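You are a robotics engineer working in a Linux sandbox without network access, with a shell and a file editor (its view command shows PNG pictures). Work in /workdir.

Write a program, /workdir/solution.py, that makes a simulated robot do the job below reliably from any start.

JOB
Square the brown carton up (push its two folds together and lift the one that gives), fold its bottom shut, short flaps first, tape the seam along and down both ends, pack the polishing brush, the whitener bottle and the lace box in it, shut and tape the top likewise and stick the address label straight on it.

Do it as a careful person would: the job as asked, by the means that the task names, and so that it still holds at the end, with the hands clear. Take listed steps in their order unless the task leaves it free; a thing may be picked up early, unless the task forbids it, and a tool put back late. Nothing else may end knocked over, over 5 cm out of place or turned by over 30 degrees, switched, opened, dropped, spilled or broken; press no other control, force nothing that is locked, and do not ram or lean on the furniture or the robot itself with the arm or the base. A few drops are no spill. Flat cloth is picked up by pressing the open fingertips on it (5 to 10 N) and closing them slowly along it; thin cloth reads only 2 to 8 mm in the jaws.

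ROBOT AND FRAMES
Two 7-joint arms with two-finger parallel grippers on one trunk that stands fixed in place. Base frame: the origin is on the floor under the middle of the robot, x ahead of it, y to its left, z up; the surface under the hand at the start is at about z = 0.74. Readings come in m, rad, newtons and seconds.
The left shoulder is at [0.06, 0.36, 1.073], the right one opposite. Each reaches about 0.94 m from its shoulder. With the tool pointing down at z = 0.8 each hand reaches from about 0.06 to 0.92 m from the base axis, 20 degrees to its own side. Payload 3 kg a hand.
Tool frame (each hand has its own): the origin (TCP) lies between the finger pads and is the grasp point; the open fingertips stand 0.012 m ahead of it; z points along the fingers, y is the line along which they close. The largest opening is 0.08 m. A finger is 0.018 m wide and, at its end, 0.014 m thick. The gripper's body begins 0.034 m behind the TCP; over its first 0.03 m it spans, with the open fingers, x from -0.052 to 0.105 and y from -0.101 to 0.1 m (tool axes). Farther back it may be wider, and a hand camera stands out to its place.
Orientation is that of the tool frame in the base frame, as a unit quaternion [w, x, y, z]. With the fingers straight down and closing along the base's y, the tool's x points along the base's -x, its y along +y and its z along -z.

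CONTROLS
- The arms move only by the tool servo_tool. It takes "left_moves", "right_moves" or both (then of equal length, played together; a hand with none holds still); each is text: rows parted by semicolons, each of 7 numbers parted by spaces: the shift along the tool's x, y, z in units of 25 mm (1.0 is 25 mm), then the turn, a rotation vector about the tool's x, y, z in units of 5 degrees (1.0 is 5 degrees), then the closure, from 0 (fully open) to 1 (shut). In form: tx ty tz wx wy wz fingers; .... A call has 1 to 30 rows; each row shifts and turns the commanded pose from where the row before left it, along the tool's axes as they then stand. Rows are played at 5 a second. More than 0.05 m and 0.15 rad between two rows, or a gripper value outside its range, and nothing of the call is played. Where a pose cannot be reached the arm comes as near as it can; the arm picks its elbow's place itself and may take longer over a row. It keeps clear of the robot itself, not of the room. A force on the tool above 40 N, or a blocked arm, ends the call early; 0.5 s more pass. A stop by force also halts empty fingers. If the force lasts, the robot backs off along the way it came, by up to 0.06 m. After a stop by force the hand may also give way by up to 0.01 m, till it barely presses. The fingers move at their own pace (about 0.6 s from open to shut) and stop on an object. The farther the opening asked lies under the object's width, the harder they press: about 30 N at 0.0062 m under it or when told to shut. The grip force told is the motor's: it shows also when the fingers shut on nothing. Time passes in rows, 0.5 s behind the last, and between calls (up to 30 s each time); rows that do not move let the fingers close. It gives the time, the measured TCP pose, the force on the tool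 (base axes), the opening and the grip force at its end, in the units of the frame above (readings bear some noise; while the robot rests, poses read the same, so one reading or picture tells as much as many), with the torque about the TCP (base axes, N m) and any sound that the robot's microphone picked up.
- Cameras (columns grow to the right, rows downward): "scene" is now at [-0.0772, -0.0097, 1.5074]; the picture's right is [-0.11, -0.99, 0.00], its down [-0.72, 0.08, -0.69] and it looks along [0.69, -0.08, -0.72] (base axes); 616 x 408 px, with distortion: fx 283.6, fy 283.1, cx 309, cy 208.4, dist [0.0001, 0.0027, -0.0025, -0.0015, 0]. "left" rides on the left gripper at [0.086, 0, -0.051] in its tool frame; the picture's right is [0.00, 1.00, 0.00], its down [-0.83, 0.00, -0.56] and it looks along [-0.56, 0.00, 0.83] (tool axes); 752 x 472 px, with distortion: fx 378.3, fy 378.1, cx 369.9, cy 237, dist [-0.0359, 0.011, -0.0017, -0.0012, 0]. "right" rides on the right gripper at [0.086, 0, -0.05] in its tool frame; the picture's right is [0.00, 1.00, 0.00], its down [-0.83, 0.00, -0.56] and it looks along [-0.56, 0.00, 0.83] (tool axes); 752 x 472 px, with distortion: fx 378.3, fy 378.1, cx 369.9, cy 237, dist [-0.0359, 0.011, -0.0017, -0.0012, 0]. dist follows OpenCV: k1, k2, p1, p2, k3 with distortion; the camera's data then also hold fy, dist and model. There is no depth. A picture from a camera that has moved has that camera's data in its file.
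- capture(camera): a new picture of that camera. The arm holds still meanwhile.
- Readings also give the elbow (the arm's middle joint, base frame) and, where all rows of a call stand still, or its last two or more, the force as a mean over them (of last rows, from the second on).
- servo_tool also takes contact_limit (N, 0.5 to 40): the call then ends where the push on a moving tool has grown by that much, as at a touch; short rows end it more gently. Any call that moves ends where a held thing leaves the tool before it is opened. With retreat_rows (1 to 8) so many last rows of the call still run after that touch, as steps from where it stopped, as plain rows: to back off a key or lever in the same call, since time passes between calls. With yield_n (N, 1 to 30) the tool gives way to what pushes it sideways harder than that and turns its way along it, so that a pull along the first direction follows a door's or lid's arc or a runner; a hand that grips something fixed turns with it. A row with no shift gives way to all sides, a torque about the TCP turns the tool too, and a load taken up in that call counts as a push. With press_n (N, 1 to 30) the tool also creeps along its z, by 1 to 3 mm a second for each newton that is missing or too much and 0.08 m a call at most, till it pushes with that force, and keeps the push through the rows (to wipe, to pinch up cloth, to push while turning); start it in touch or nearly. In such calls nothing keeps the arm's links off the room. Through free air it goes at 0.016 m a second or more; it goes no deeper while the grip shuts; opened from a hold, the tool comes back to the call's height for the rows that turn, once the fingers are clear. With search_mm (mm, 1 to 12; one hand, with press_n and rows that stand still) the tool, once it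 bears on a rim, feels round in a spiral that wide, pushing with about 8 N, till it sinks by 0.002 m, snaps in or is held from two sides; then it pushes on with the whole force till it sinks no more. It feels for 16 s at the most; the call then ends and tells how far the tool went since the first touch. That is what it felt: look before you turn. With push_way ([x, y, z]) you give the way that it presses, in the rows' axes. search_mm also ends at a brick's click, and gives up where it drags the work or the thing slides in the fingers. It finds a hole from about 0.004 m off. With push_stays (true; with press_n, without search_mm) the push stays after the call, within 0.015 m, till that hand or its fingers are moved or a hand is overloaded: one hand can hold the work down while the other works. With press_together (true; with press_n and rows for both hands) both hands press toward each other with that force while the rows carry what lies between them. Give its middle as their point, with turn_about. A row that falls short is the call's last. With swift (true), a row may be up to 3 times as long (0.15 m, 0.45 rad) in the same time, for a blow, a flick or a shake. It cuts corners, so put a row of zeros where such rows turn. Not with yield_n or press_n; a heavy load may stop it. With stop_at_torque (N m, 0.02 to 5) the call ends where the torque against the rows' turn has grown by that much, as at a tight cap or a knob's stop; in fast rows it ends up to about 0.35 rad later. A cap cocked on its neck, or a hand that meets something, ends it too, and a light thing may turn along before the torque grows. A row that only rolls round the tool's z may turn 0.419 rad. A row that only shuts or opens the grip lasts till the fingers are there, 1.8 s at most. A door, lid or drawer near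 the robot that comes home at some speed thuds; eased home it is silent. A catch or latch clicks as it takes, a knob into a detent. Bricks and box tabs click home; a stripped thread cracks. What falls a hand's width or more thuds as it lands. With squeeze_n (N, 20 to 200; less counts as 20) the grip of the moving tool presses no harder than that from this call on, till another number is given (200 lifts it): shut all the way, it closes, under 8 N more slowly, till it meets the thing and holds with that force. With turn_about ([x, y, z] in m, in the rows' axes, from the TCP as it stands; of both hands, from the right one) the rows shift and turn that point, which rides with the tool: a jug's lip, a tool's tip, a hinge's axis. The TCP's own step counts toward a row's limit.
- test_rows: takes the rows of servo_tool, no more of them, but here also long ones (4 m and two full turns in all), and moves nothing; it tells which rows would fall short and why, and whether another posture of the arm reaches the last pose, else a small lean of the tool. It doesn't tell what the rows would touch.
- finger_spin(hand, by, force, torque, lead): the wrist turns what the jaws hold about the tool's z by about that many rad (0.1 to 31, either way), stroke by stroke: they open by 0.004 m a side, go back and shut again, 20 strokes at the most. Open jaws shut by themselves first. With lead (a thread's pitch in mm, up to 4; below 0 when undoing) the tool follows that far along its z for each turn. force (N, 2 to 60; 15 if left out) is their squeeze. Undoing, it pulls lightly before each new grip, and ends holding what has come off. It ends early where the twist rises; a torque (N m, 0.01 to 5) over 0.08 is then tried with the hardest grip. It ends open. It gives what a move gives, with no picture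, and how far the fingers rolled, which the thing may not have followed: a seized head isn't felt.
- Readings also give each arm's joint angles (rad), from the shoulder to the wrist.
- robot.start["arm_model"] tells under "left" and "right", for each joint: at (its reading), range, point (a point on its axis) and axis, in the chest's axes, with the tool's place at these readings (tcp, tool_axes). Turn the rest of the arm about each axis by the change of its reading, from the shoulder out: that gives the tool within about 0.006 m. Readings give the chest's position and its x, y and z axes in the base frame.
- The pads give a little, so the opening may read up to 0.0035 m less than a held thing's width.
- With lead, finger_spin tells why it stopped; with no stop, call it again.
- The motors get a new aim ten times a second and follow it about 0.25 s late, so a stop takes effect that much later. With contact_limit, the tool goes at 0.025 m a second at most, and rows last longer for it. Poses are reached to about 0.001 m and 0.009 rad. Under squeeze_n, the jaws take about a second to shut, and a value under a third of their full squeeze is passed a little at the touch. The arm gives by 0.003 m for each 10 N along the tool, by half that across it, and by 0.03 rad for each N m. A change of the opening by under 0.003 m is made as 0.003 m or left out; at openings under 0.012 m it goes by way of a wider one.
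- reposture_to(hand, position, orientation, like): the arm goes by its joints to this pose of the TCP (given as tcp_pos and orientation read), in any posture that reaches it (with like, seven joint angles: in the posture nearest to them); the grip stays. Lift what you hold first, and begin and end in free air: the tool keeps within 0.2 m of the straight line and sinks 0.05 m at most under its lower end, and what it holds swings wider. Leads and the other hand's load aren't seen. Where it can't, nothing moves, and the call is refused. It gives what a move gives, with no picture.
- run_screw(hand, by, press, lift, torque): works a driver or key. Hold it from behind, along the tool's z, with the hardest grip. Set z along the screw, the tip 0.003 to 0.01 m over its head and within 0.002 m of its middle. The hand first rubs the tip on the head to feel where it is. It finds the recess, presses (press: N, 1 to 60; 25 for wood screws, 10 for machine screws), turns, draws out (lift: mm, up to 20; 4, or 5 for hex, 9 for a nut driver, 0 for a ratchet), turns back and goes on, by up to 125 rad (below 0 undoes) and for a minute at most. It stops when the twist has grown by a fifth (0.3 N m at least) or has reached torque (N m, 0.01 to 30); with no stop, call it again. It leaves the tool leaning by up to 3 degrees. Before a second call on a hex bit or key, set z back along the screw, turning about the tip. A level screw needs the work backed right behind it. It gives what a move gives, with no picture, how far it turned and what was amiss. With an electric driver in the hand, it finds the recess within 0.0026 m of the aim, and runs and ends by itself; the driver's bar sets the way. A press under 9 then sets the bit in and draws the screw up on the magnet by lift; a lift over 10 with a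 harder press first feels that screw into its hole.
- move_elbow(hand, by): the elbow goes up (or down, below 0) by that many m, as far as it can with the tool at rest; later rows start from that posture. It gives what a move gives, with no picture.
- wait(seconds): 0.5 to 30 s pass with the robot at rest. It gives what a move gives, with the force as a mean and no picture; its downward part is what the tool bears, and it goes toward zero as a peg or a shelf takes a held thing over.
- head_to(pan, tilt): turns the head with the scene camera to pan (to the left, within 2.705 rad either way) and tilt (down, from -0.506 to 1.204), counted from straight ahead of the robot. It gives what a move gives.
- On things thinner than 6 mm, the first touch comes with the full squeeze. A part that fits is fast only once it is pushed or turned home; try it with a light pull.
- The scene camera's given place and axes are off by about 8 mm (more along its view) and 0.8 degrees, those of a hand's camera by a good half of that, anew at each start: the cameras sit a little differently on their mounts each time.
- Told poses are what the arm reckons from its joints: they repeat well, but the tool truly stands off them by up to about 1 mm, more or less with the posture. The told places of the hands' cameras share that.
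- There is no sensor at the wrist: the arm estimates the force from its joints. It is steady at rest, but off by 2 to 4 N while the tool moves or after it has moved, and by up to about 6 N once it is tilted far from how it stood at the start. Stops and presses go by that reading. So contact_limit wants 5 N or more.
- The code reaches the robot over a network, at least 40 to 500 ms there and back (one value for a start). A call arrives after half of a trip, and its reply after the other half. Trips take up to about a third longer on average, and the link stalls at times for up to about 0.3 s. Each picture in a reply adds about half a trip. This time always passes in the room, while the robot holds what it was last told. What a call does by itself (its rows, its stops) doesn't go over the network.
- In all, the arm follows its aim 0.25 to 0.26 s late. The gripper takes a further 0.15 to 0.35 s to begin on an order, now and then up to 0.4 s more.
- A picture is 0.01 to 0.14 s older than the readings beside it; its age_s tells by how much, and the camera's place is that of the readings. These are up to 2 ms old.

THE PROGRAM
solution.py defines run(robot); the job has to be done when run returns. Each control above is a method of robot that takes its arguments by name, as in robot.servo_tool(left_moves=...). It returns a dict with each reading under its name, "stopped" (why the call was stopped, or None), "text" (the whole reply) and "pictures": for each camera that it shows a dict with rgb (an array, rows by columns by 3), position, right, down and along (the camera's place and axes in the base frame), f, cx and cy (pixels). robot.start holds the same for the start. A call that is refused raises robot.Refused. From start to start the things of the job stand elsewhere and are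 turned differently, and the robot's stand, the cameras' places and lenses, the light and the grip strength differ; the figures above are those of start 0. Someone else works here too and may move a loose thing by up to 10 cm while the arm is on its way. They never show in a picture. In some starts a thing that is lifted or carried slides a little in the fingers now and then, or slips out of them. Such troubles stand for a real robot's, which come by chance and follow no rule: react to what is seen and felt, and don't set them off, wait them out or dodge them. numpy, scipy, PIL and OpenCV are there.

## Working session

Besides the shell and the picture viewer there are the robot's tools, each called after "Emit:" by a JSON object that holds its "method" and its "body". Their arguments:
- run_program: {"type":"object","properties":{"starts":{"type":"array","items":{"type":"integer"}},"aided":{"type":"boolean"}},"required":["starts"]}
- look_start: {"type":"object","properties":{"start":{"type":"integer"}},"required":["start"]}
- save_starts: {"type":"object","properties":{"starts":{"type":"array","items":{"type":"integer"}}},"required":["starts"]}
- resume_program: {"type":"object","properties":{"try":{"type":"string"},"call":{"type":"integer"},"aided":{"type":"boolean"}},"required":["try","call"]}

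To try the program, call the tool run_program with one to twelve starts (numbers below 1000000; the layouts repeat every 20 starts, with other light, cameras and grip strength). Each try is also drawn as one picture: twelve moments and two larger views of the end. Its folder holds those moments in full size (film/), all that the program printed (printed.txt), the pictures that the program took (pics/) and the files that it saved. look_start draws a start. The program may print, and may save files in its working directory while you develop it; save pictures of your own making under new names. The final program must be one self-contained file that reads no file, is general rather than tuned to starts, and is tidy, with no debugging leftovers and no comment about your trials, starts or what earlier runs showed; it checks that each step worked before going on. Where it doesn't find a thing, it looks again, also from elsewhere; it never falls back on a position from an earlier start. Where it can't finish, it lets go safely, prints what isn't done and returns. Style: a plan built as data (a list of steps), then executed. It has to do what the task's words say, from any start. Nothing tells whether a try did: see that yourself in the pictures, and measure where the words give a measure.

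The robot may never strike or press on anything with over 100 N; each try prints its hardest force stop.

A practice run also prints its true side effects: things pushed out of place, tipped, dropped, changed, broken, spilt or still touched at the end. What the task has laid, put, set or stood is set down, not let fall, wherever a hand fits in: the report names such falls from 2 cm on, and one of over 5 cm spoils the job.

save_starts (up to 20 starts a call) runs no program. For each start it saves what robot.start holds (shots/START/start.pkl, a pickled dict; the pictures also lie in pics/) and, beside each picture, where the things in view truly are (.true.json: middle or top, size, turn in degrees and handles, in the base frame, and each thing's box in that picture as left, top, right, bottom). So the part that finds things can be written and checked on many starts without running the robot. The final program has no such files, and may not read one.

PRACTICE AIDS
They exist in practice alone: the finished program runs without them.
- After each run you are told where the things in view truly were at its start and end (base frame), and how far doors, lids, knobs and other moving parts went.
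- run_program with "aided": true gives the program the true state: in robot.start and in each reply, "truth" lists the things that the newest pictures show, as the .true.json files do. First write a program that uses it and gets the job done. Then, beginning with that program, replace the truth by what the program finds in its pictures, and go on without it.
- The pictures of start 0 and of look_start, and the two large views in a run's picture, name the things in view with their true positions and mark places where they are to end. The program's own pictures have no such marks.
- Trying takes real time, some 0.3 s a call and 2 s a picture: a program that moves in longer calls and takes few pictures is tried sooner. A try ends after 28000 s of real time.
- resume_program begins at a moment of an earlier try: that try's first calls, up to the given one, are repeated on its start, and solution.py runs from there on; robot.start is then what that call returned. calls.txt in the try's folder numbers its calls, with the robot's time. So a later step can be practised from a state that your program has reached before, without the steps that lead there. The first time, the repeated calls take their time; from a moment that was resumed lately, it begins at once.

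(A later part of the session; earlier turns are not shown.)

View /workdir/my/m.png

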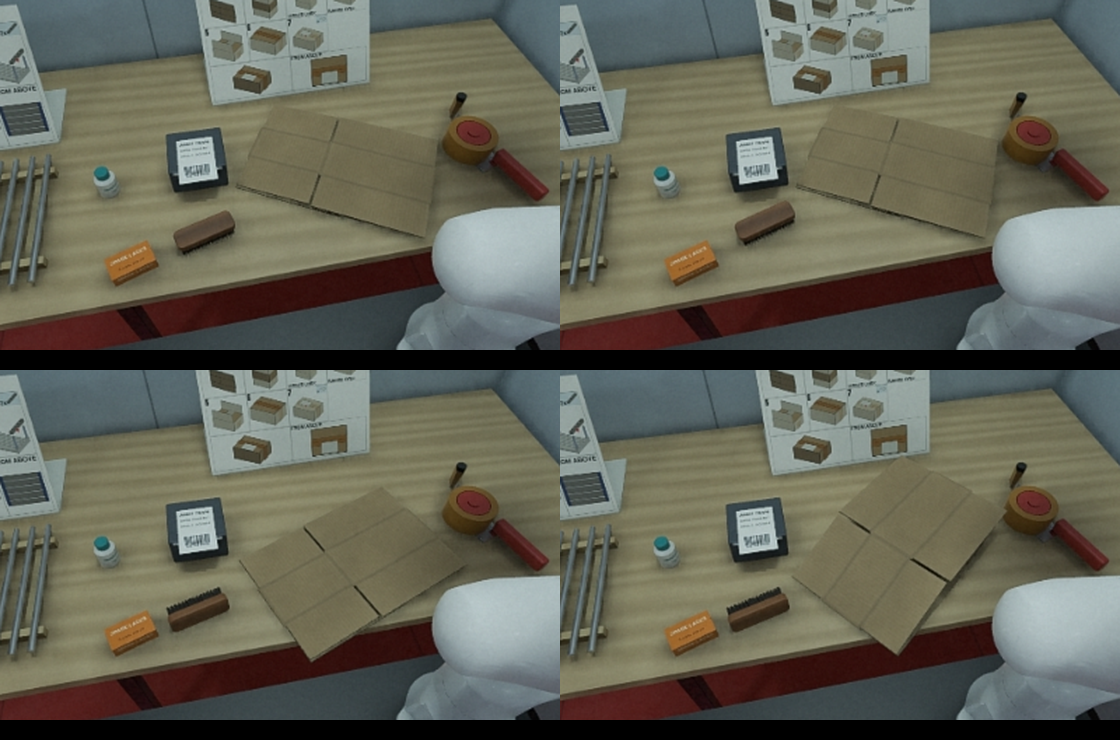

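```bash
cd /workdir && wc -l parts/*
```

```text
   122 parts/10_geometry.py
   114 parts/20_arm.py
   132 parts/30_planner.py
   244 parts/40_hands.py
   246 parts/44_views.py
   205 parts/46_carton.py
   359 parts/50_ways.py
   191 parts/60_bench.py
    59 parts/70_steps.py
   175 parts/71_handle.py
   204 parts/72_square.py
   221 parts/74_shut.py
    54 parts/76_pack.py
    77 parts/78_label.py
    72 parts/80_plan.py
  2475 total
```

```bash
cd /workdir && cat parts/10_geometry* parts/20_arm* parts/30_planner*
```

```text
import heapq
import itertools
import math
from collections import namedtuple
from functools import partial

import cv2
import numpy as np
from scipy.optimize import least_squares
from scipy.spatial.transform import Rotation

HANDS = ("left", "right")
OTHER = {"left": "right", "right": "left"}
TABLE = 0.74
TIP = 0.012
OPEN = 0.08
STIFFNESS = 2500
GENTLE, FIRM = 20, 200
X, Y, Z = np.eye(3)
CAMERA = np.array([0.086, 0, -0.05])

Pose = namedtuple("Pose", "p R gap")
Block = namedtuple("Block", "centre axes half")


class Trouble(Exception):
    """A step did not work out."""


# ---------------------------------------------------------------- geometry

def vec(*values):
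    return np.array(values, float)


def unit(v):
    return np.asarray(v, float) / np.linalg.norm(v)


def sin(degrees):
    return math.sin(math.radians(degrees))


def cos(degrees):
    return math.cos(math.radians(degrees))


def heading(degrees):
    return vec(cos(degrees), sin(degrees), 0)


def bearing(v):
    return math.degrees(math.atan2(v[1], v[0]))


def wrap(degrees, period=360):
    return (degrees + period / 2) % period - period / 2


def cross(a, b):
    return vec(a[1] * b[2] - a[2] * b[1], a[2] * b[0] - a[0] * b[2], a[0] * b[1] - a[1] * b[0])


def turn(axis, degrees):
    """The matrix of a turn about a unit axis."""
    K = np.array([[0, -axis[2], axis[1]], [axis[2], 0, -axis[0]], [-axis[1], axis[0], 0]])
    return np.eye(3) + sin(degrees) * K + (1 - cos(degrees)) * K @ K


def tool_axes(fingers, camera):
    """The tool's axes with the fingers along one direction and the camera towards another."""
    z = unit(fingers)
    x = unit(camera - z * (camera @ z))
    return np.column_stack([x, cross(z, x), z])


def leaning(towards, degrees):
    """The fingers' direction when the wrist leans from upright towards a level direction."""
    return -Z * cos(degrees) - towards * sin(degrees)


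def placed(point, R, own, gap):
    """The pose that brings a point of the tool (own, in its axes) to a point of the room."""
    return Pose(point - R @ own, R, gap)


def shifted(pose, by, gap=None):
    return Pose(pose.p + by, pose.R, pose.gap if gap is None else gap)


def alike(a, b):
    return math.dist(a.p, b.p) < 0.01 and np.trace(a.R.T @ b.R) > 2.99


def upright_block(xy, yaw, length, width, low, high):
    return Block(vec(xy[0], xy[1], (low + high) / 2), turn(Z, yaw), vec(length, width, high - low) / 2)


def lowered(block, by):
    return block._replace(centre=block.centre - by * Z)


def points_of(block):
    return block.centre + (np.array(list(itertools.product(np.linspace(-1, 1, 5), repeat=3))) * block.half) @ block.axes.T


def clearance(centres, radii, blocks):
    """The least distance from balls (... x m x 3) to any of the blocks."""
    least = np.full(centres.shape[:-2], 1.0)
    for block in blocks:
        out = np.abs((centres - block.centre) @ block.axes) - block.half
        inside = np.minimum(np.maximum(np.maximum(out[..., 0], out[..., 1]), out[..., 2]), 0)
        np.maximum(out, 0, out=out)
        least = np.minimum(least, (np.sqrt(np.einsum("...i,...i", out, out)) + inside - radii).min(-1))
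    return least


def between(a, ra, b, rb):
    """The least distance between two sets of balls."""
    square = (a * a).sum(-1)[..., :, None] + (b * b).sum(-1)[..., None, :] - 2 * a @ b.swapaxes(-1, -2)
    return (np.sqrt(np.maximum(square, 0)) - ra[:, None] - rb).min((-1, -2))


# ---------------------------------------------------------------- the arms

def _hand_balls():
    fingers = [((0, s * y, z), r) for s in (-1, 1)
               for y, z, r in ((0.007, 0.004, 0.009), (0.011, -0.009, 0.010), (0.017, -0.023, 0.012))]
    body = [((0, y, -0.055), 0.022) for y in np.linspace(-0.08, 0.08, 7)]
    body += [((0, y, -0.08), 0.028) for y in np.linspace(-0.075, 0.075, 5)]
    body += [((-0.037, 0, -0.062), 0.021), ((0.093, 0, -0.06), 0.02), ((0.06, 0, -0.075), 0.012)]
    body += [((0, y, -0.12), 0.028) for y in (-0.06, 0.06)]
    body += [((0, 0, z), 0.048) for z in (-0.125, -0.165, -0.205, -0.24)]
    centres = np.array([c for c, _ in fingers + body], float)
    spread = np.zeros_like(centres)
    spread[:len(fingers), 1] = np.sign(centres[:len(fingers), 1]) / 2
    return centres, spread, np.array([r for _, r in fingers + body])


HAND_CENTRES, HAND_SPREAD, HAND_RADII = _hand_balls()
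FINGER_BALLS = 6
NO_LOAD = (np.zeros((0, 3)), np.zeros(0))
TRUNK = Block(vec(-0.14, 0, 1.0), np.eye(3), vec(0.14, 0.11, 0.6))
FLOOR = upright_block((0.8, 0), 0, 1.2, 3, 0, TABLE)


def hand_balls(p, R, gap, load=NO_LOAD):
    """Balls that cover the hand and what it carries, for arrays of poses."""
    own = np.concatenate([HAND_CENTRES, load[0]])
    spread = np.concatenate([HAND_SPREAD, 0 * load[0]])
    own = own + np.asarray(gap)[..., None, None] * spread
    return p[..., None, :] + own @ R.swapaxes(-1, -2), np.concatenate([HAND_RADII, load[1]])


class Arm:
    """Kinematics and a ball model of one arm, for many postures at once."""

    def __init__(self, model, chest):
        self.at = np.array(model["at"])
        self.low, self.high = np.array(model["range"]).T
        self.axis = np.array([unit(a) for a in model["axis"]])
        self.point = np.array(model["point"]) + chest
        self.tcp = np.array(model["tcp"]) + chest
        self.tool = Rotation.from_matrix(np.array(model["tool_axes"]).T).as_matrix()
        self.cross = np.array([np.cross(np.eye(3), a) for a in self.axis])
        self.inward = -np.sign(self.point[0, 1])
        column = self.point[0] - np.outer([0.0, 0.1, 0.2, 0.3], Z)
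        self.bases = np.vstack([column, column * (1, -1, 1)]), np.tile((0.085, 0.072, 0.072, 0.09), 2)

    def forward(self, q):
        """Joint points, joint axes, TCP and tool axes of postures (n x 7)."""
        d = (q - self.at)[..., None, None]
        turns = np.eye(3) + np.sin(d) * self.cross + (1 - np.cos(d)) * (self.cross @ self.cross)
        R, t = np.broadcast_to(np.eye(3), (len(q), 3, 3)), np.zeros((len(q), 3))
        points, axes = np.empty((2, len(q), 7, 3))
        for i in range(7):
            points[:, i], axes[:, i] = R @ self.point[i] + t, R @ self.axis[i]
            R = R @ turns[:, i]
            t = points[:, i] - R @ self.point[i]
        return points, axes, R @ self.tcp + t, R @ self.tool

    def jacobian(self, q):
        """How each joint shifts and turns the tool, and the tool's pose."""
        points, axes, tcp, tool = self.forward(q)
        return np.concatenate([np.cross(axes, tcp[:, None] - points), 0.3 * axes], 2), tcp, tool

    def agility(self, q):
        """How far postures are from one in which the tool cannot move in some direction."""
        J = self.jacobian(q.reshape(-1, 7))[0]
        return np.sqrt(np.abs(np.linalg.eigvalsh(J.swapaxes(1, 2) @ J)[:, 0])).reshape(q.shape[:-1])

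    def solve(self, q, p, R, steps, ease=0.0):
        """Postures that reach the poses from q as the arm would, and their misses; ease draws them from the joints' ends."""
        def least_step(J, free):
            rest = error - np.einsum("nij,ni->nj", J, free)
            step = (J @ np.linalg.solve(J.swapaxes(1, 2) @ J + 2e-4 * np.eye(6), rest[..., None]))[..., 0] + free
            return step / np.maximum(1, np.abs(step).max(1, keepdims=True) / 0.6)

        for k in range(steps + 1):
            J, tcp, tool = self.jacobian(q)
            error = np.hstack([p - tcp, 0.3 * Rotation.from_matrix(R @ tool.swapaxes(1, 2)).as_rotvec()])
            if k == steps:
                return q, np.linalg.norm(error, axis=1)
            u = (2 * q - self.low - self.high) / (self.high - self.low)
            step = least_step(J, -ease * (k < steps - 3) * (0.1 * u + 3 * u ** 7))
            if not ease and k < steps - 2:
                step = least_step(self.jacobian(q + step / 2)[0], 0 * q)
            q = np.clip(q + step, self.low, self.high)

    def slack(self, q):
        """How far a posture is from the nearest end of a joint, a stretched elbow counting as one."""
        return np.minimum(np.minimum(q - self.low, self.high - q).min(-1), 0.6 * (q[..., 3] - 0.55))

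    def balls(self, q):
        """Balls that cover shoulder (2), upper arm (5), forearm (5) and wrist (2)."""
        P, A, _, _ = self.forward(q.reshape(-1, 7))
        along = A[:, 4] * np.sign(np.sum(A[:, 4] * (P[:, 4] - P[:, 3]), 1))[:, None]
        out = [(P[:, 1] + k * A[:, 1], 0.075) for k in (-0.07, 0.07)]
        out += [(P[:, 1] + k * (P[:, 2] - P[:, 1]), 0.064) for k in (0.3, 0.55, 0.8)]
        out += [(P[:, 3] + k * A[:, 3], 0.064) for k in (-0.05, 0.05)]
        out += [(P[:, 4] - k * along, 0.06) for k in (0.3, 0.23)]
        out += [(P[:, 4] - k * along + 0.075 * self.inward * A[:, 5], 0.04) for k in (0.16, 0.1, 0.05)]
        out += [(P[:, 4] + k * self.inward * A[:, 5], 0.055) for k in (0.0, 0.07)]
        centres = np.stack([c for c, _ in out], 1)
        return centres.reshape(q.shape[:-1] + (len(out), 3)), np.array([r for _, r in out])

    def room(self, q, hand, blocks):
        """The arm's clearance from the blocks, from the trunk, from both arms' bases, from itself and from its hand."""
        centres, radii = self.balls(q)
        return np.minimum.reduce([
            clearance(centres, radii, [TRUNK, *blocks]),
            between(centres[..., 7:, :], radii[7:], *self.bases),
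            between(centres[..., 9:, :], radii[9:], centres[..., :2, :], radii[:2]),
            between(*hand, *self.bases),
            between(*hand, centres[..., :11, :], radii[:11] - 0.01 * (np.arange(11) > 1))])


# ---------------------------------------------------------------- choosing postures

Way = namedtuple("Way", "poses side cost note", defaults=(0, 0.0, None))
Choice = namedtuple("Choice", "way postures balls merit")
THOROUGH = 60


def merit(slack, room):
    """1 and more is comfortable, below 0 is impossible."""
    slack, room = (slack - 0.04) / 0.2, room / 0.02
    return np.minimum(np.minimum(slack, room), 1) + 0.1 * np.clip(slack, 0, 3) + 0.05 * np.clip(room, 0, 3)


class Planner:
    """Picks, among several ways to do a step, the one that leaves the arms most room."""

    def __init__(self, start):
        chest = np.array(start["chest position"])
        self.arms = {h: Arm(start["arm_model"][h], chest) for h in HANDS}
        self.random = np.random.default_rng(0)
        self.shunned = {h: [] for h in HANDS}

    def seeds(self, hand, targets, each):
        arm = self.arms[hand]
        n = len(targets) * each
        q = self.random.uniform([0, -0.6, -1.5, 1.2, -2.2, 0.4, arm.low[6] + 0.5],
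                                [0, 0.9, 1.5, 2.6, 2.2, 2.2, arm.high[6] - 0.5], (n, 7))
        offset = np.repeat(targets, each, 0) - arm.point[0]
        q[:, 0] = arm.axis[0, 2] * np.arctan2(offset[:, 1], offset[:, 0]) - 0.7 * q[:, 2]
        return np.clip(q, arm.low, arm.high)

    def rate(self, hand, ways, blocks, bulk=(), load=NO_LOAD, each=12, close=()):
        """Follows all ways from several postures, best first.

        Nothing may touch the blocks, only fingers and load the bulk, and only the hand what is close.
        """
        arm = self.arms[hand]
        p = np.array([[pose.p for pose in way.poses] for way in ways])
        R = np.array([[pose.R for pose in way.poses] for way in ways])
        centres, radii = hand_balls(p, R, [[pose.gap for pose in way.poses] for way in ways], load)
        body = slice(FINGER_BALLS, len(HAND_RADII))
        hand_room = np.minimum(2 * clearance(centres, radii, [TRUNK, *blocks]),
                               3 * clearance(centres[..., body, :], radii[body], [FLOOR, *bulk]) + 0.012).min(1)
        index = np.flatnonzero(hand_room > 0)
        if not len(index):
            return []
        middle = p.shape[1] // 2
        q = self.seeds(hand, p[index, middle], each)
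        index = np.repeat(index, each)
        q, miss = arm.solve(q, p[index, middle], R[index, middle], 14, ease=0.15)
        track = q[:, None]
        for k in (*range(middle - 1, -1, -1), *range(1, p.shape[1]), None):
            good = (miss < 0.003) & (arm.slack(q) > 0.04)
            index, track = index[good], track[good]
            if not len(index):
                return []
            if k is not None:
                q, miss = arm.solve(track[:, -1], p[index, k], R[index, k], 3)
                miss += np.abs(q - track[:, -1]).max(1) > 1.0
                track = np.concatenate([track, q[:, None]], 1)
        track = track[:, middle:]
        room = arm.room(track, (centres[index], radii), [FLOOR, *blocks, *bulk, *close]).min(1)
        worth = merit(np.minimum(arm.slack(track), 4 * arm.agility(track)).min(1), np.minimum(room, hand_room[index]))
        worth -= np.array([way.cost for way in ways])[index] * (worth > 0) * np.minimum(worth, 1)
        worth *= 1 - 0.04 * np.abs(track[:, 0, :3]).sum(1)
        for posture in self.shunned[hand]:
            worth *= np.where(np.abs(track - posture).max(2).min(1) < 0.3, 0.4, 1)
        links, link_radii = arm.balls(track)
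        return [Choice(ways[index[i]], track[i],
                       (np.concatenate([links[i], centres[index[i]]], 1), np.concatenate([link_radii, radii])),
                       worth[i]) for i in np.argsort(-worth) if worth[i] > 0]

    def connect(self, hand, begin, end, free):
        """A chain of postures from begin to end whose legs are free, from two trees that grow towards each other, or None."""
        trees = [[[begin]], [[end]]]
        for tried in range(50):
            own, other = trees[::1 - 2 * (tried % 2)]
            tips, far_tips = (np.array([branch[-1] for branch in tree]) for tree in (own, other))
            aims = begin + (end - begin) * self.random.uniform(0, 1, (40, 1)) + self.random.normal(0, 0.3 + 0.02 * tried, (40, 7))
            roots = np.linalg.norm(aims[:, None] - tips, axis=2).argmin(1)
            steps = aims - tips[roots]
            new = tips[roots] + steps * self.random.uniform(0.2, 0.9, (40, 1)) / np.linalg.norm(steps, axis=1, keepdims=True)
            good = (self.arms[hand].slack(new) > 0.12) & free(tips[roots], new, 8)
            own += [own[root] + [q] for root, q in zip(roots[good], new[good])]
            facing = np.linalg.norm(new[good, None] - far_tips, axis=2).argmin(1)
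            for k in np.flatnonzero(free(new[good], far_tips[facing])):
                chain = own[len(tips) + k] + other[facing[k]][::-1]
                return chain[::1 - 2 * (tried % 2)]
        return None

    @staticmethod
    def pair(lefts, rights, keep=14):
        """The best two choices, one for each hand, that belong together and keep clear of each other."""
        best, best_merit = None, 0
        for side in {choice.way.side for choice in lefts}:
            L, R = (varied([c for c in choices if c.way.side == side], keep) for choices in (lefts, rights))
            if not L or not R:
                continue
            right_balls = np.array([c.balls[0] for c in R])
            for left in L:
                if left.merit <= best_merit:
                    break
                room = between(*left.balls, right_balls, R[0].balls[1]).min(1)
                own = np.array([c.merit for c in R])
                worth = np.minimum(np.minimum(own, left.merit), room / 0.02) + 0.01 * (own + left.merit) * (room > 0)
                if worth.max() > best_merit:
                    best, best_merit = {"left": left, "right": R[worth.argmax()]}, worth.max()
        return best_merit, best


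def beside(choices, centres, radii):
    """The merit and the best of the choices, given another arm that may be at any of some places (n x m x 3)."""
    best = (0, None)
    for choice in choices:
        if choice.merit <= best[0]:
            break
        room = between(choice.balls[0][:, None], choice.balls[1], centres, radii).min()
        best = max(best, (min(choice.merit, room / 0.02), choice), key=lambda rated: rated[0])
    return best


def varied(choices, keep):
    """The best few choices, leaving out those that repeat a way in nearly the same posture."""
    kept = []
    for choice in choices:
        if all(c.way is not choice.way or np.abs(c.postures[0] - choice.postures[0]).max() > 0.45 for c in kept):
            kept.append(choice)
            if len(kept) == keep:
                break
    return kept
```

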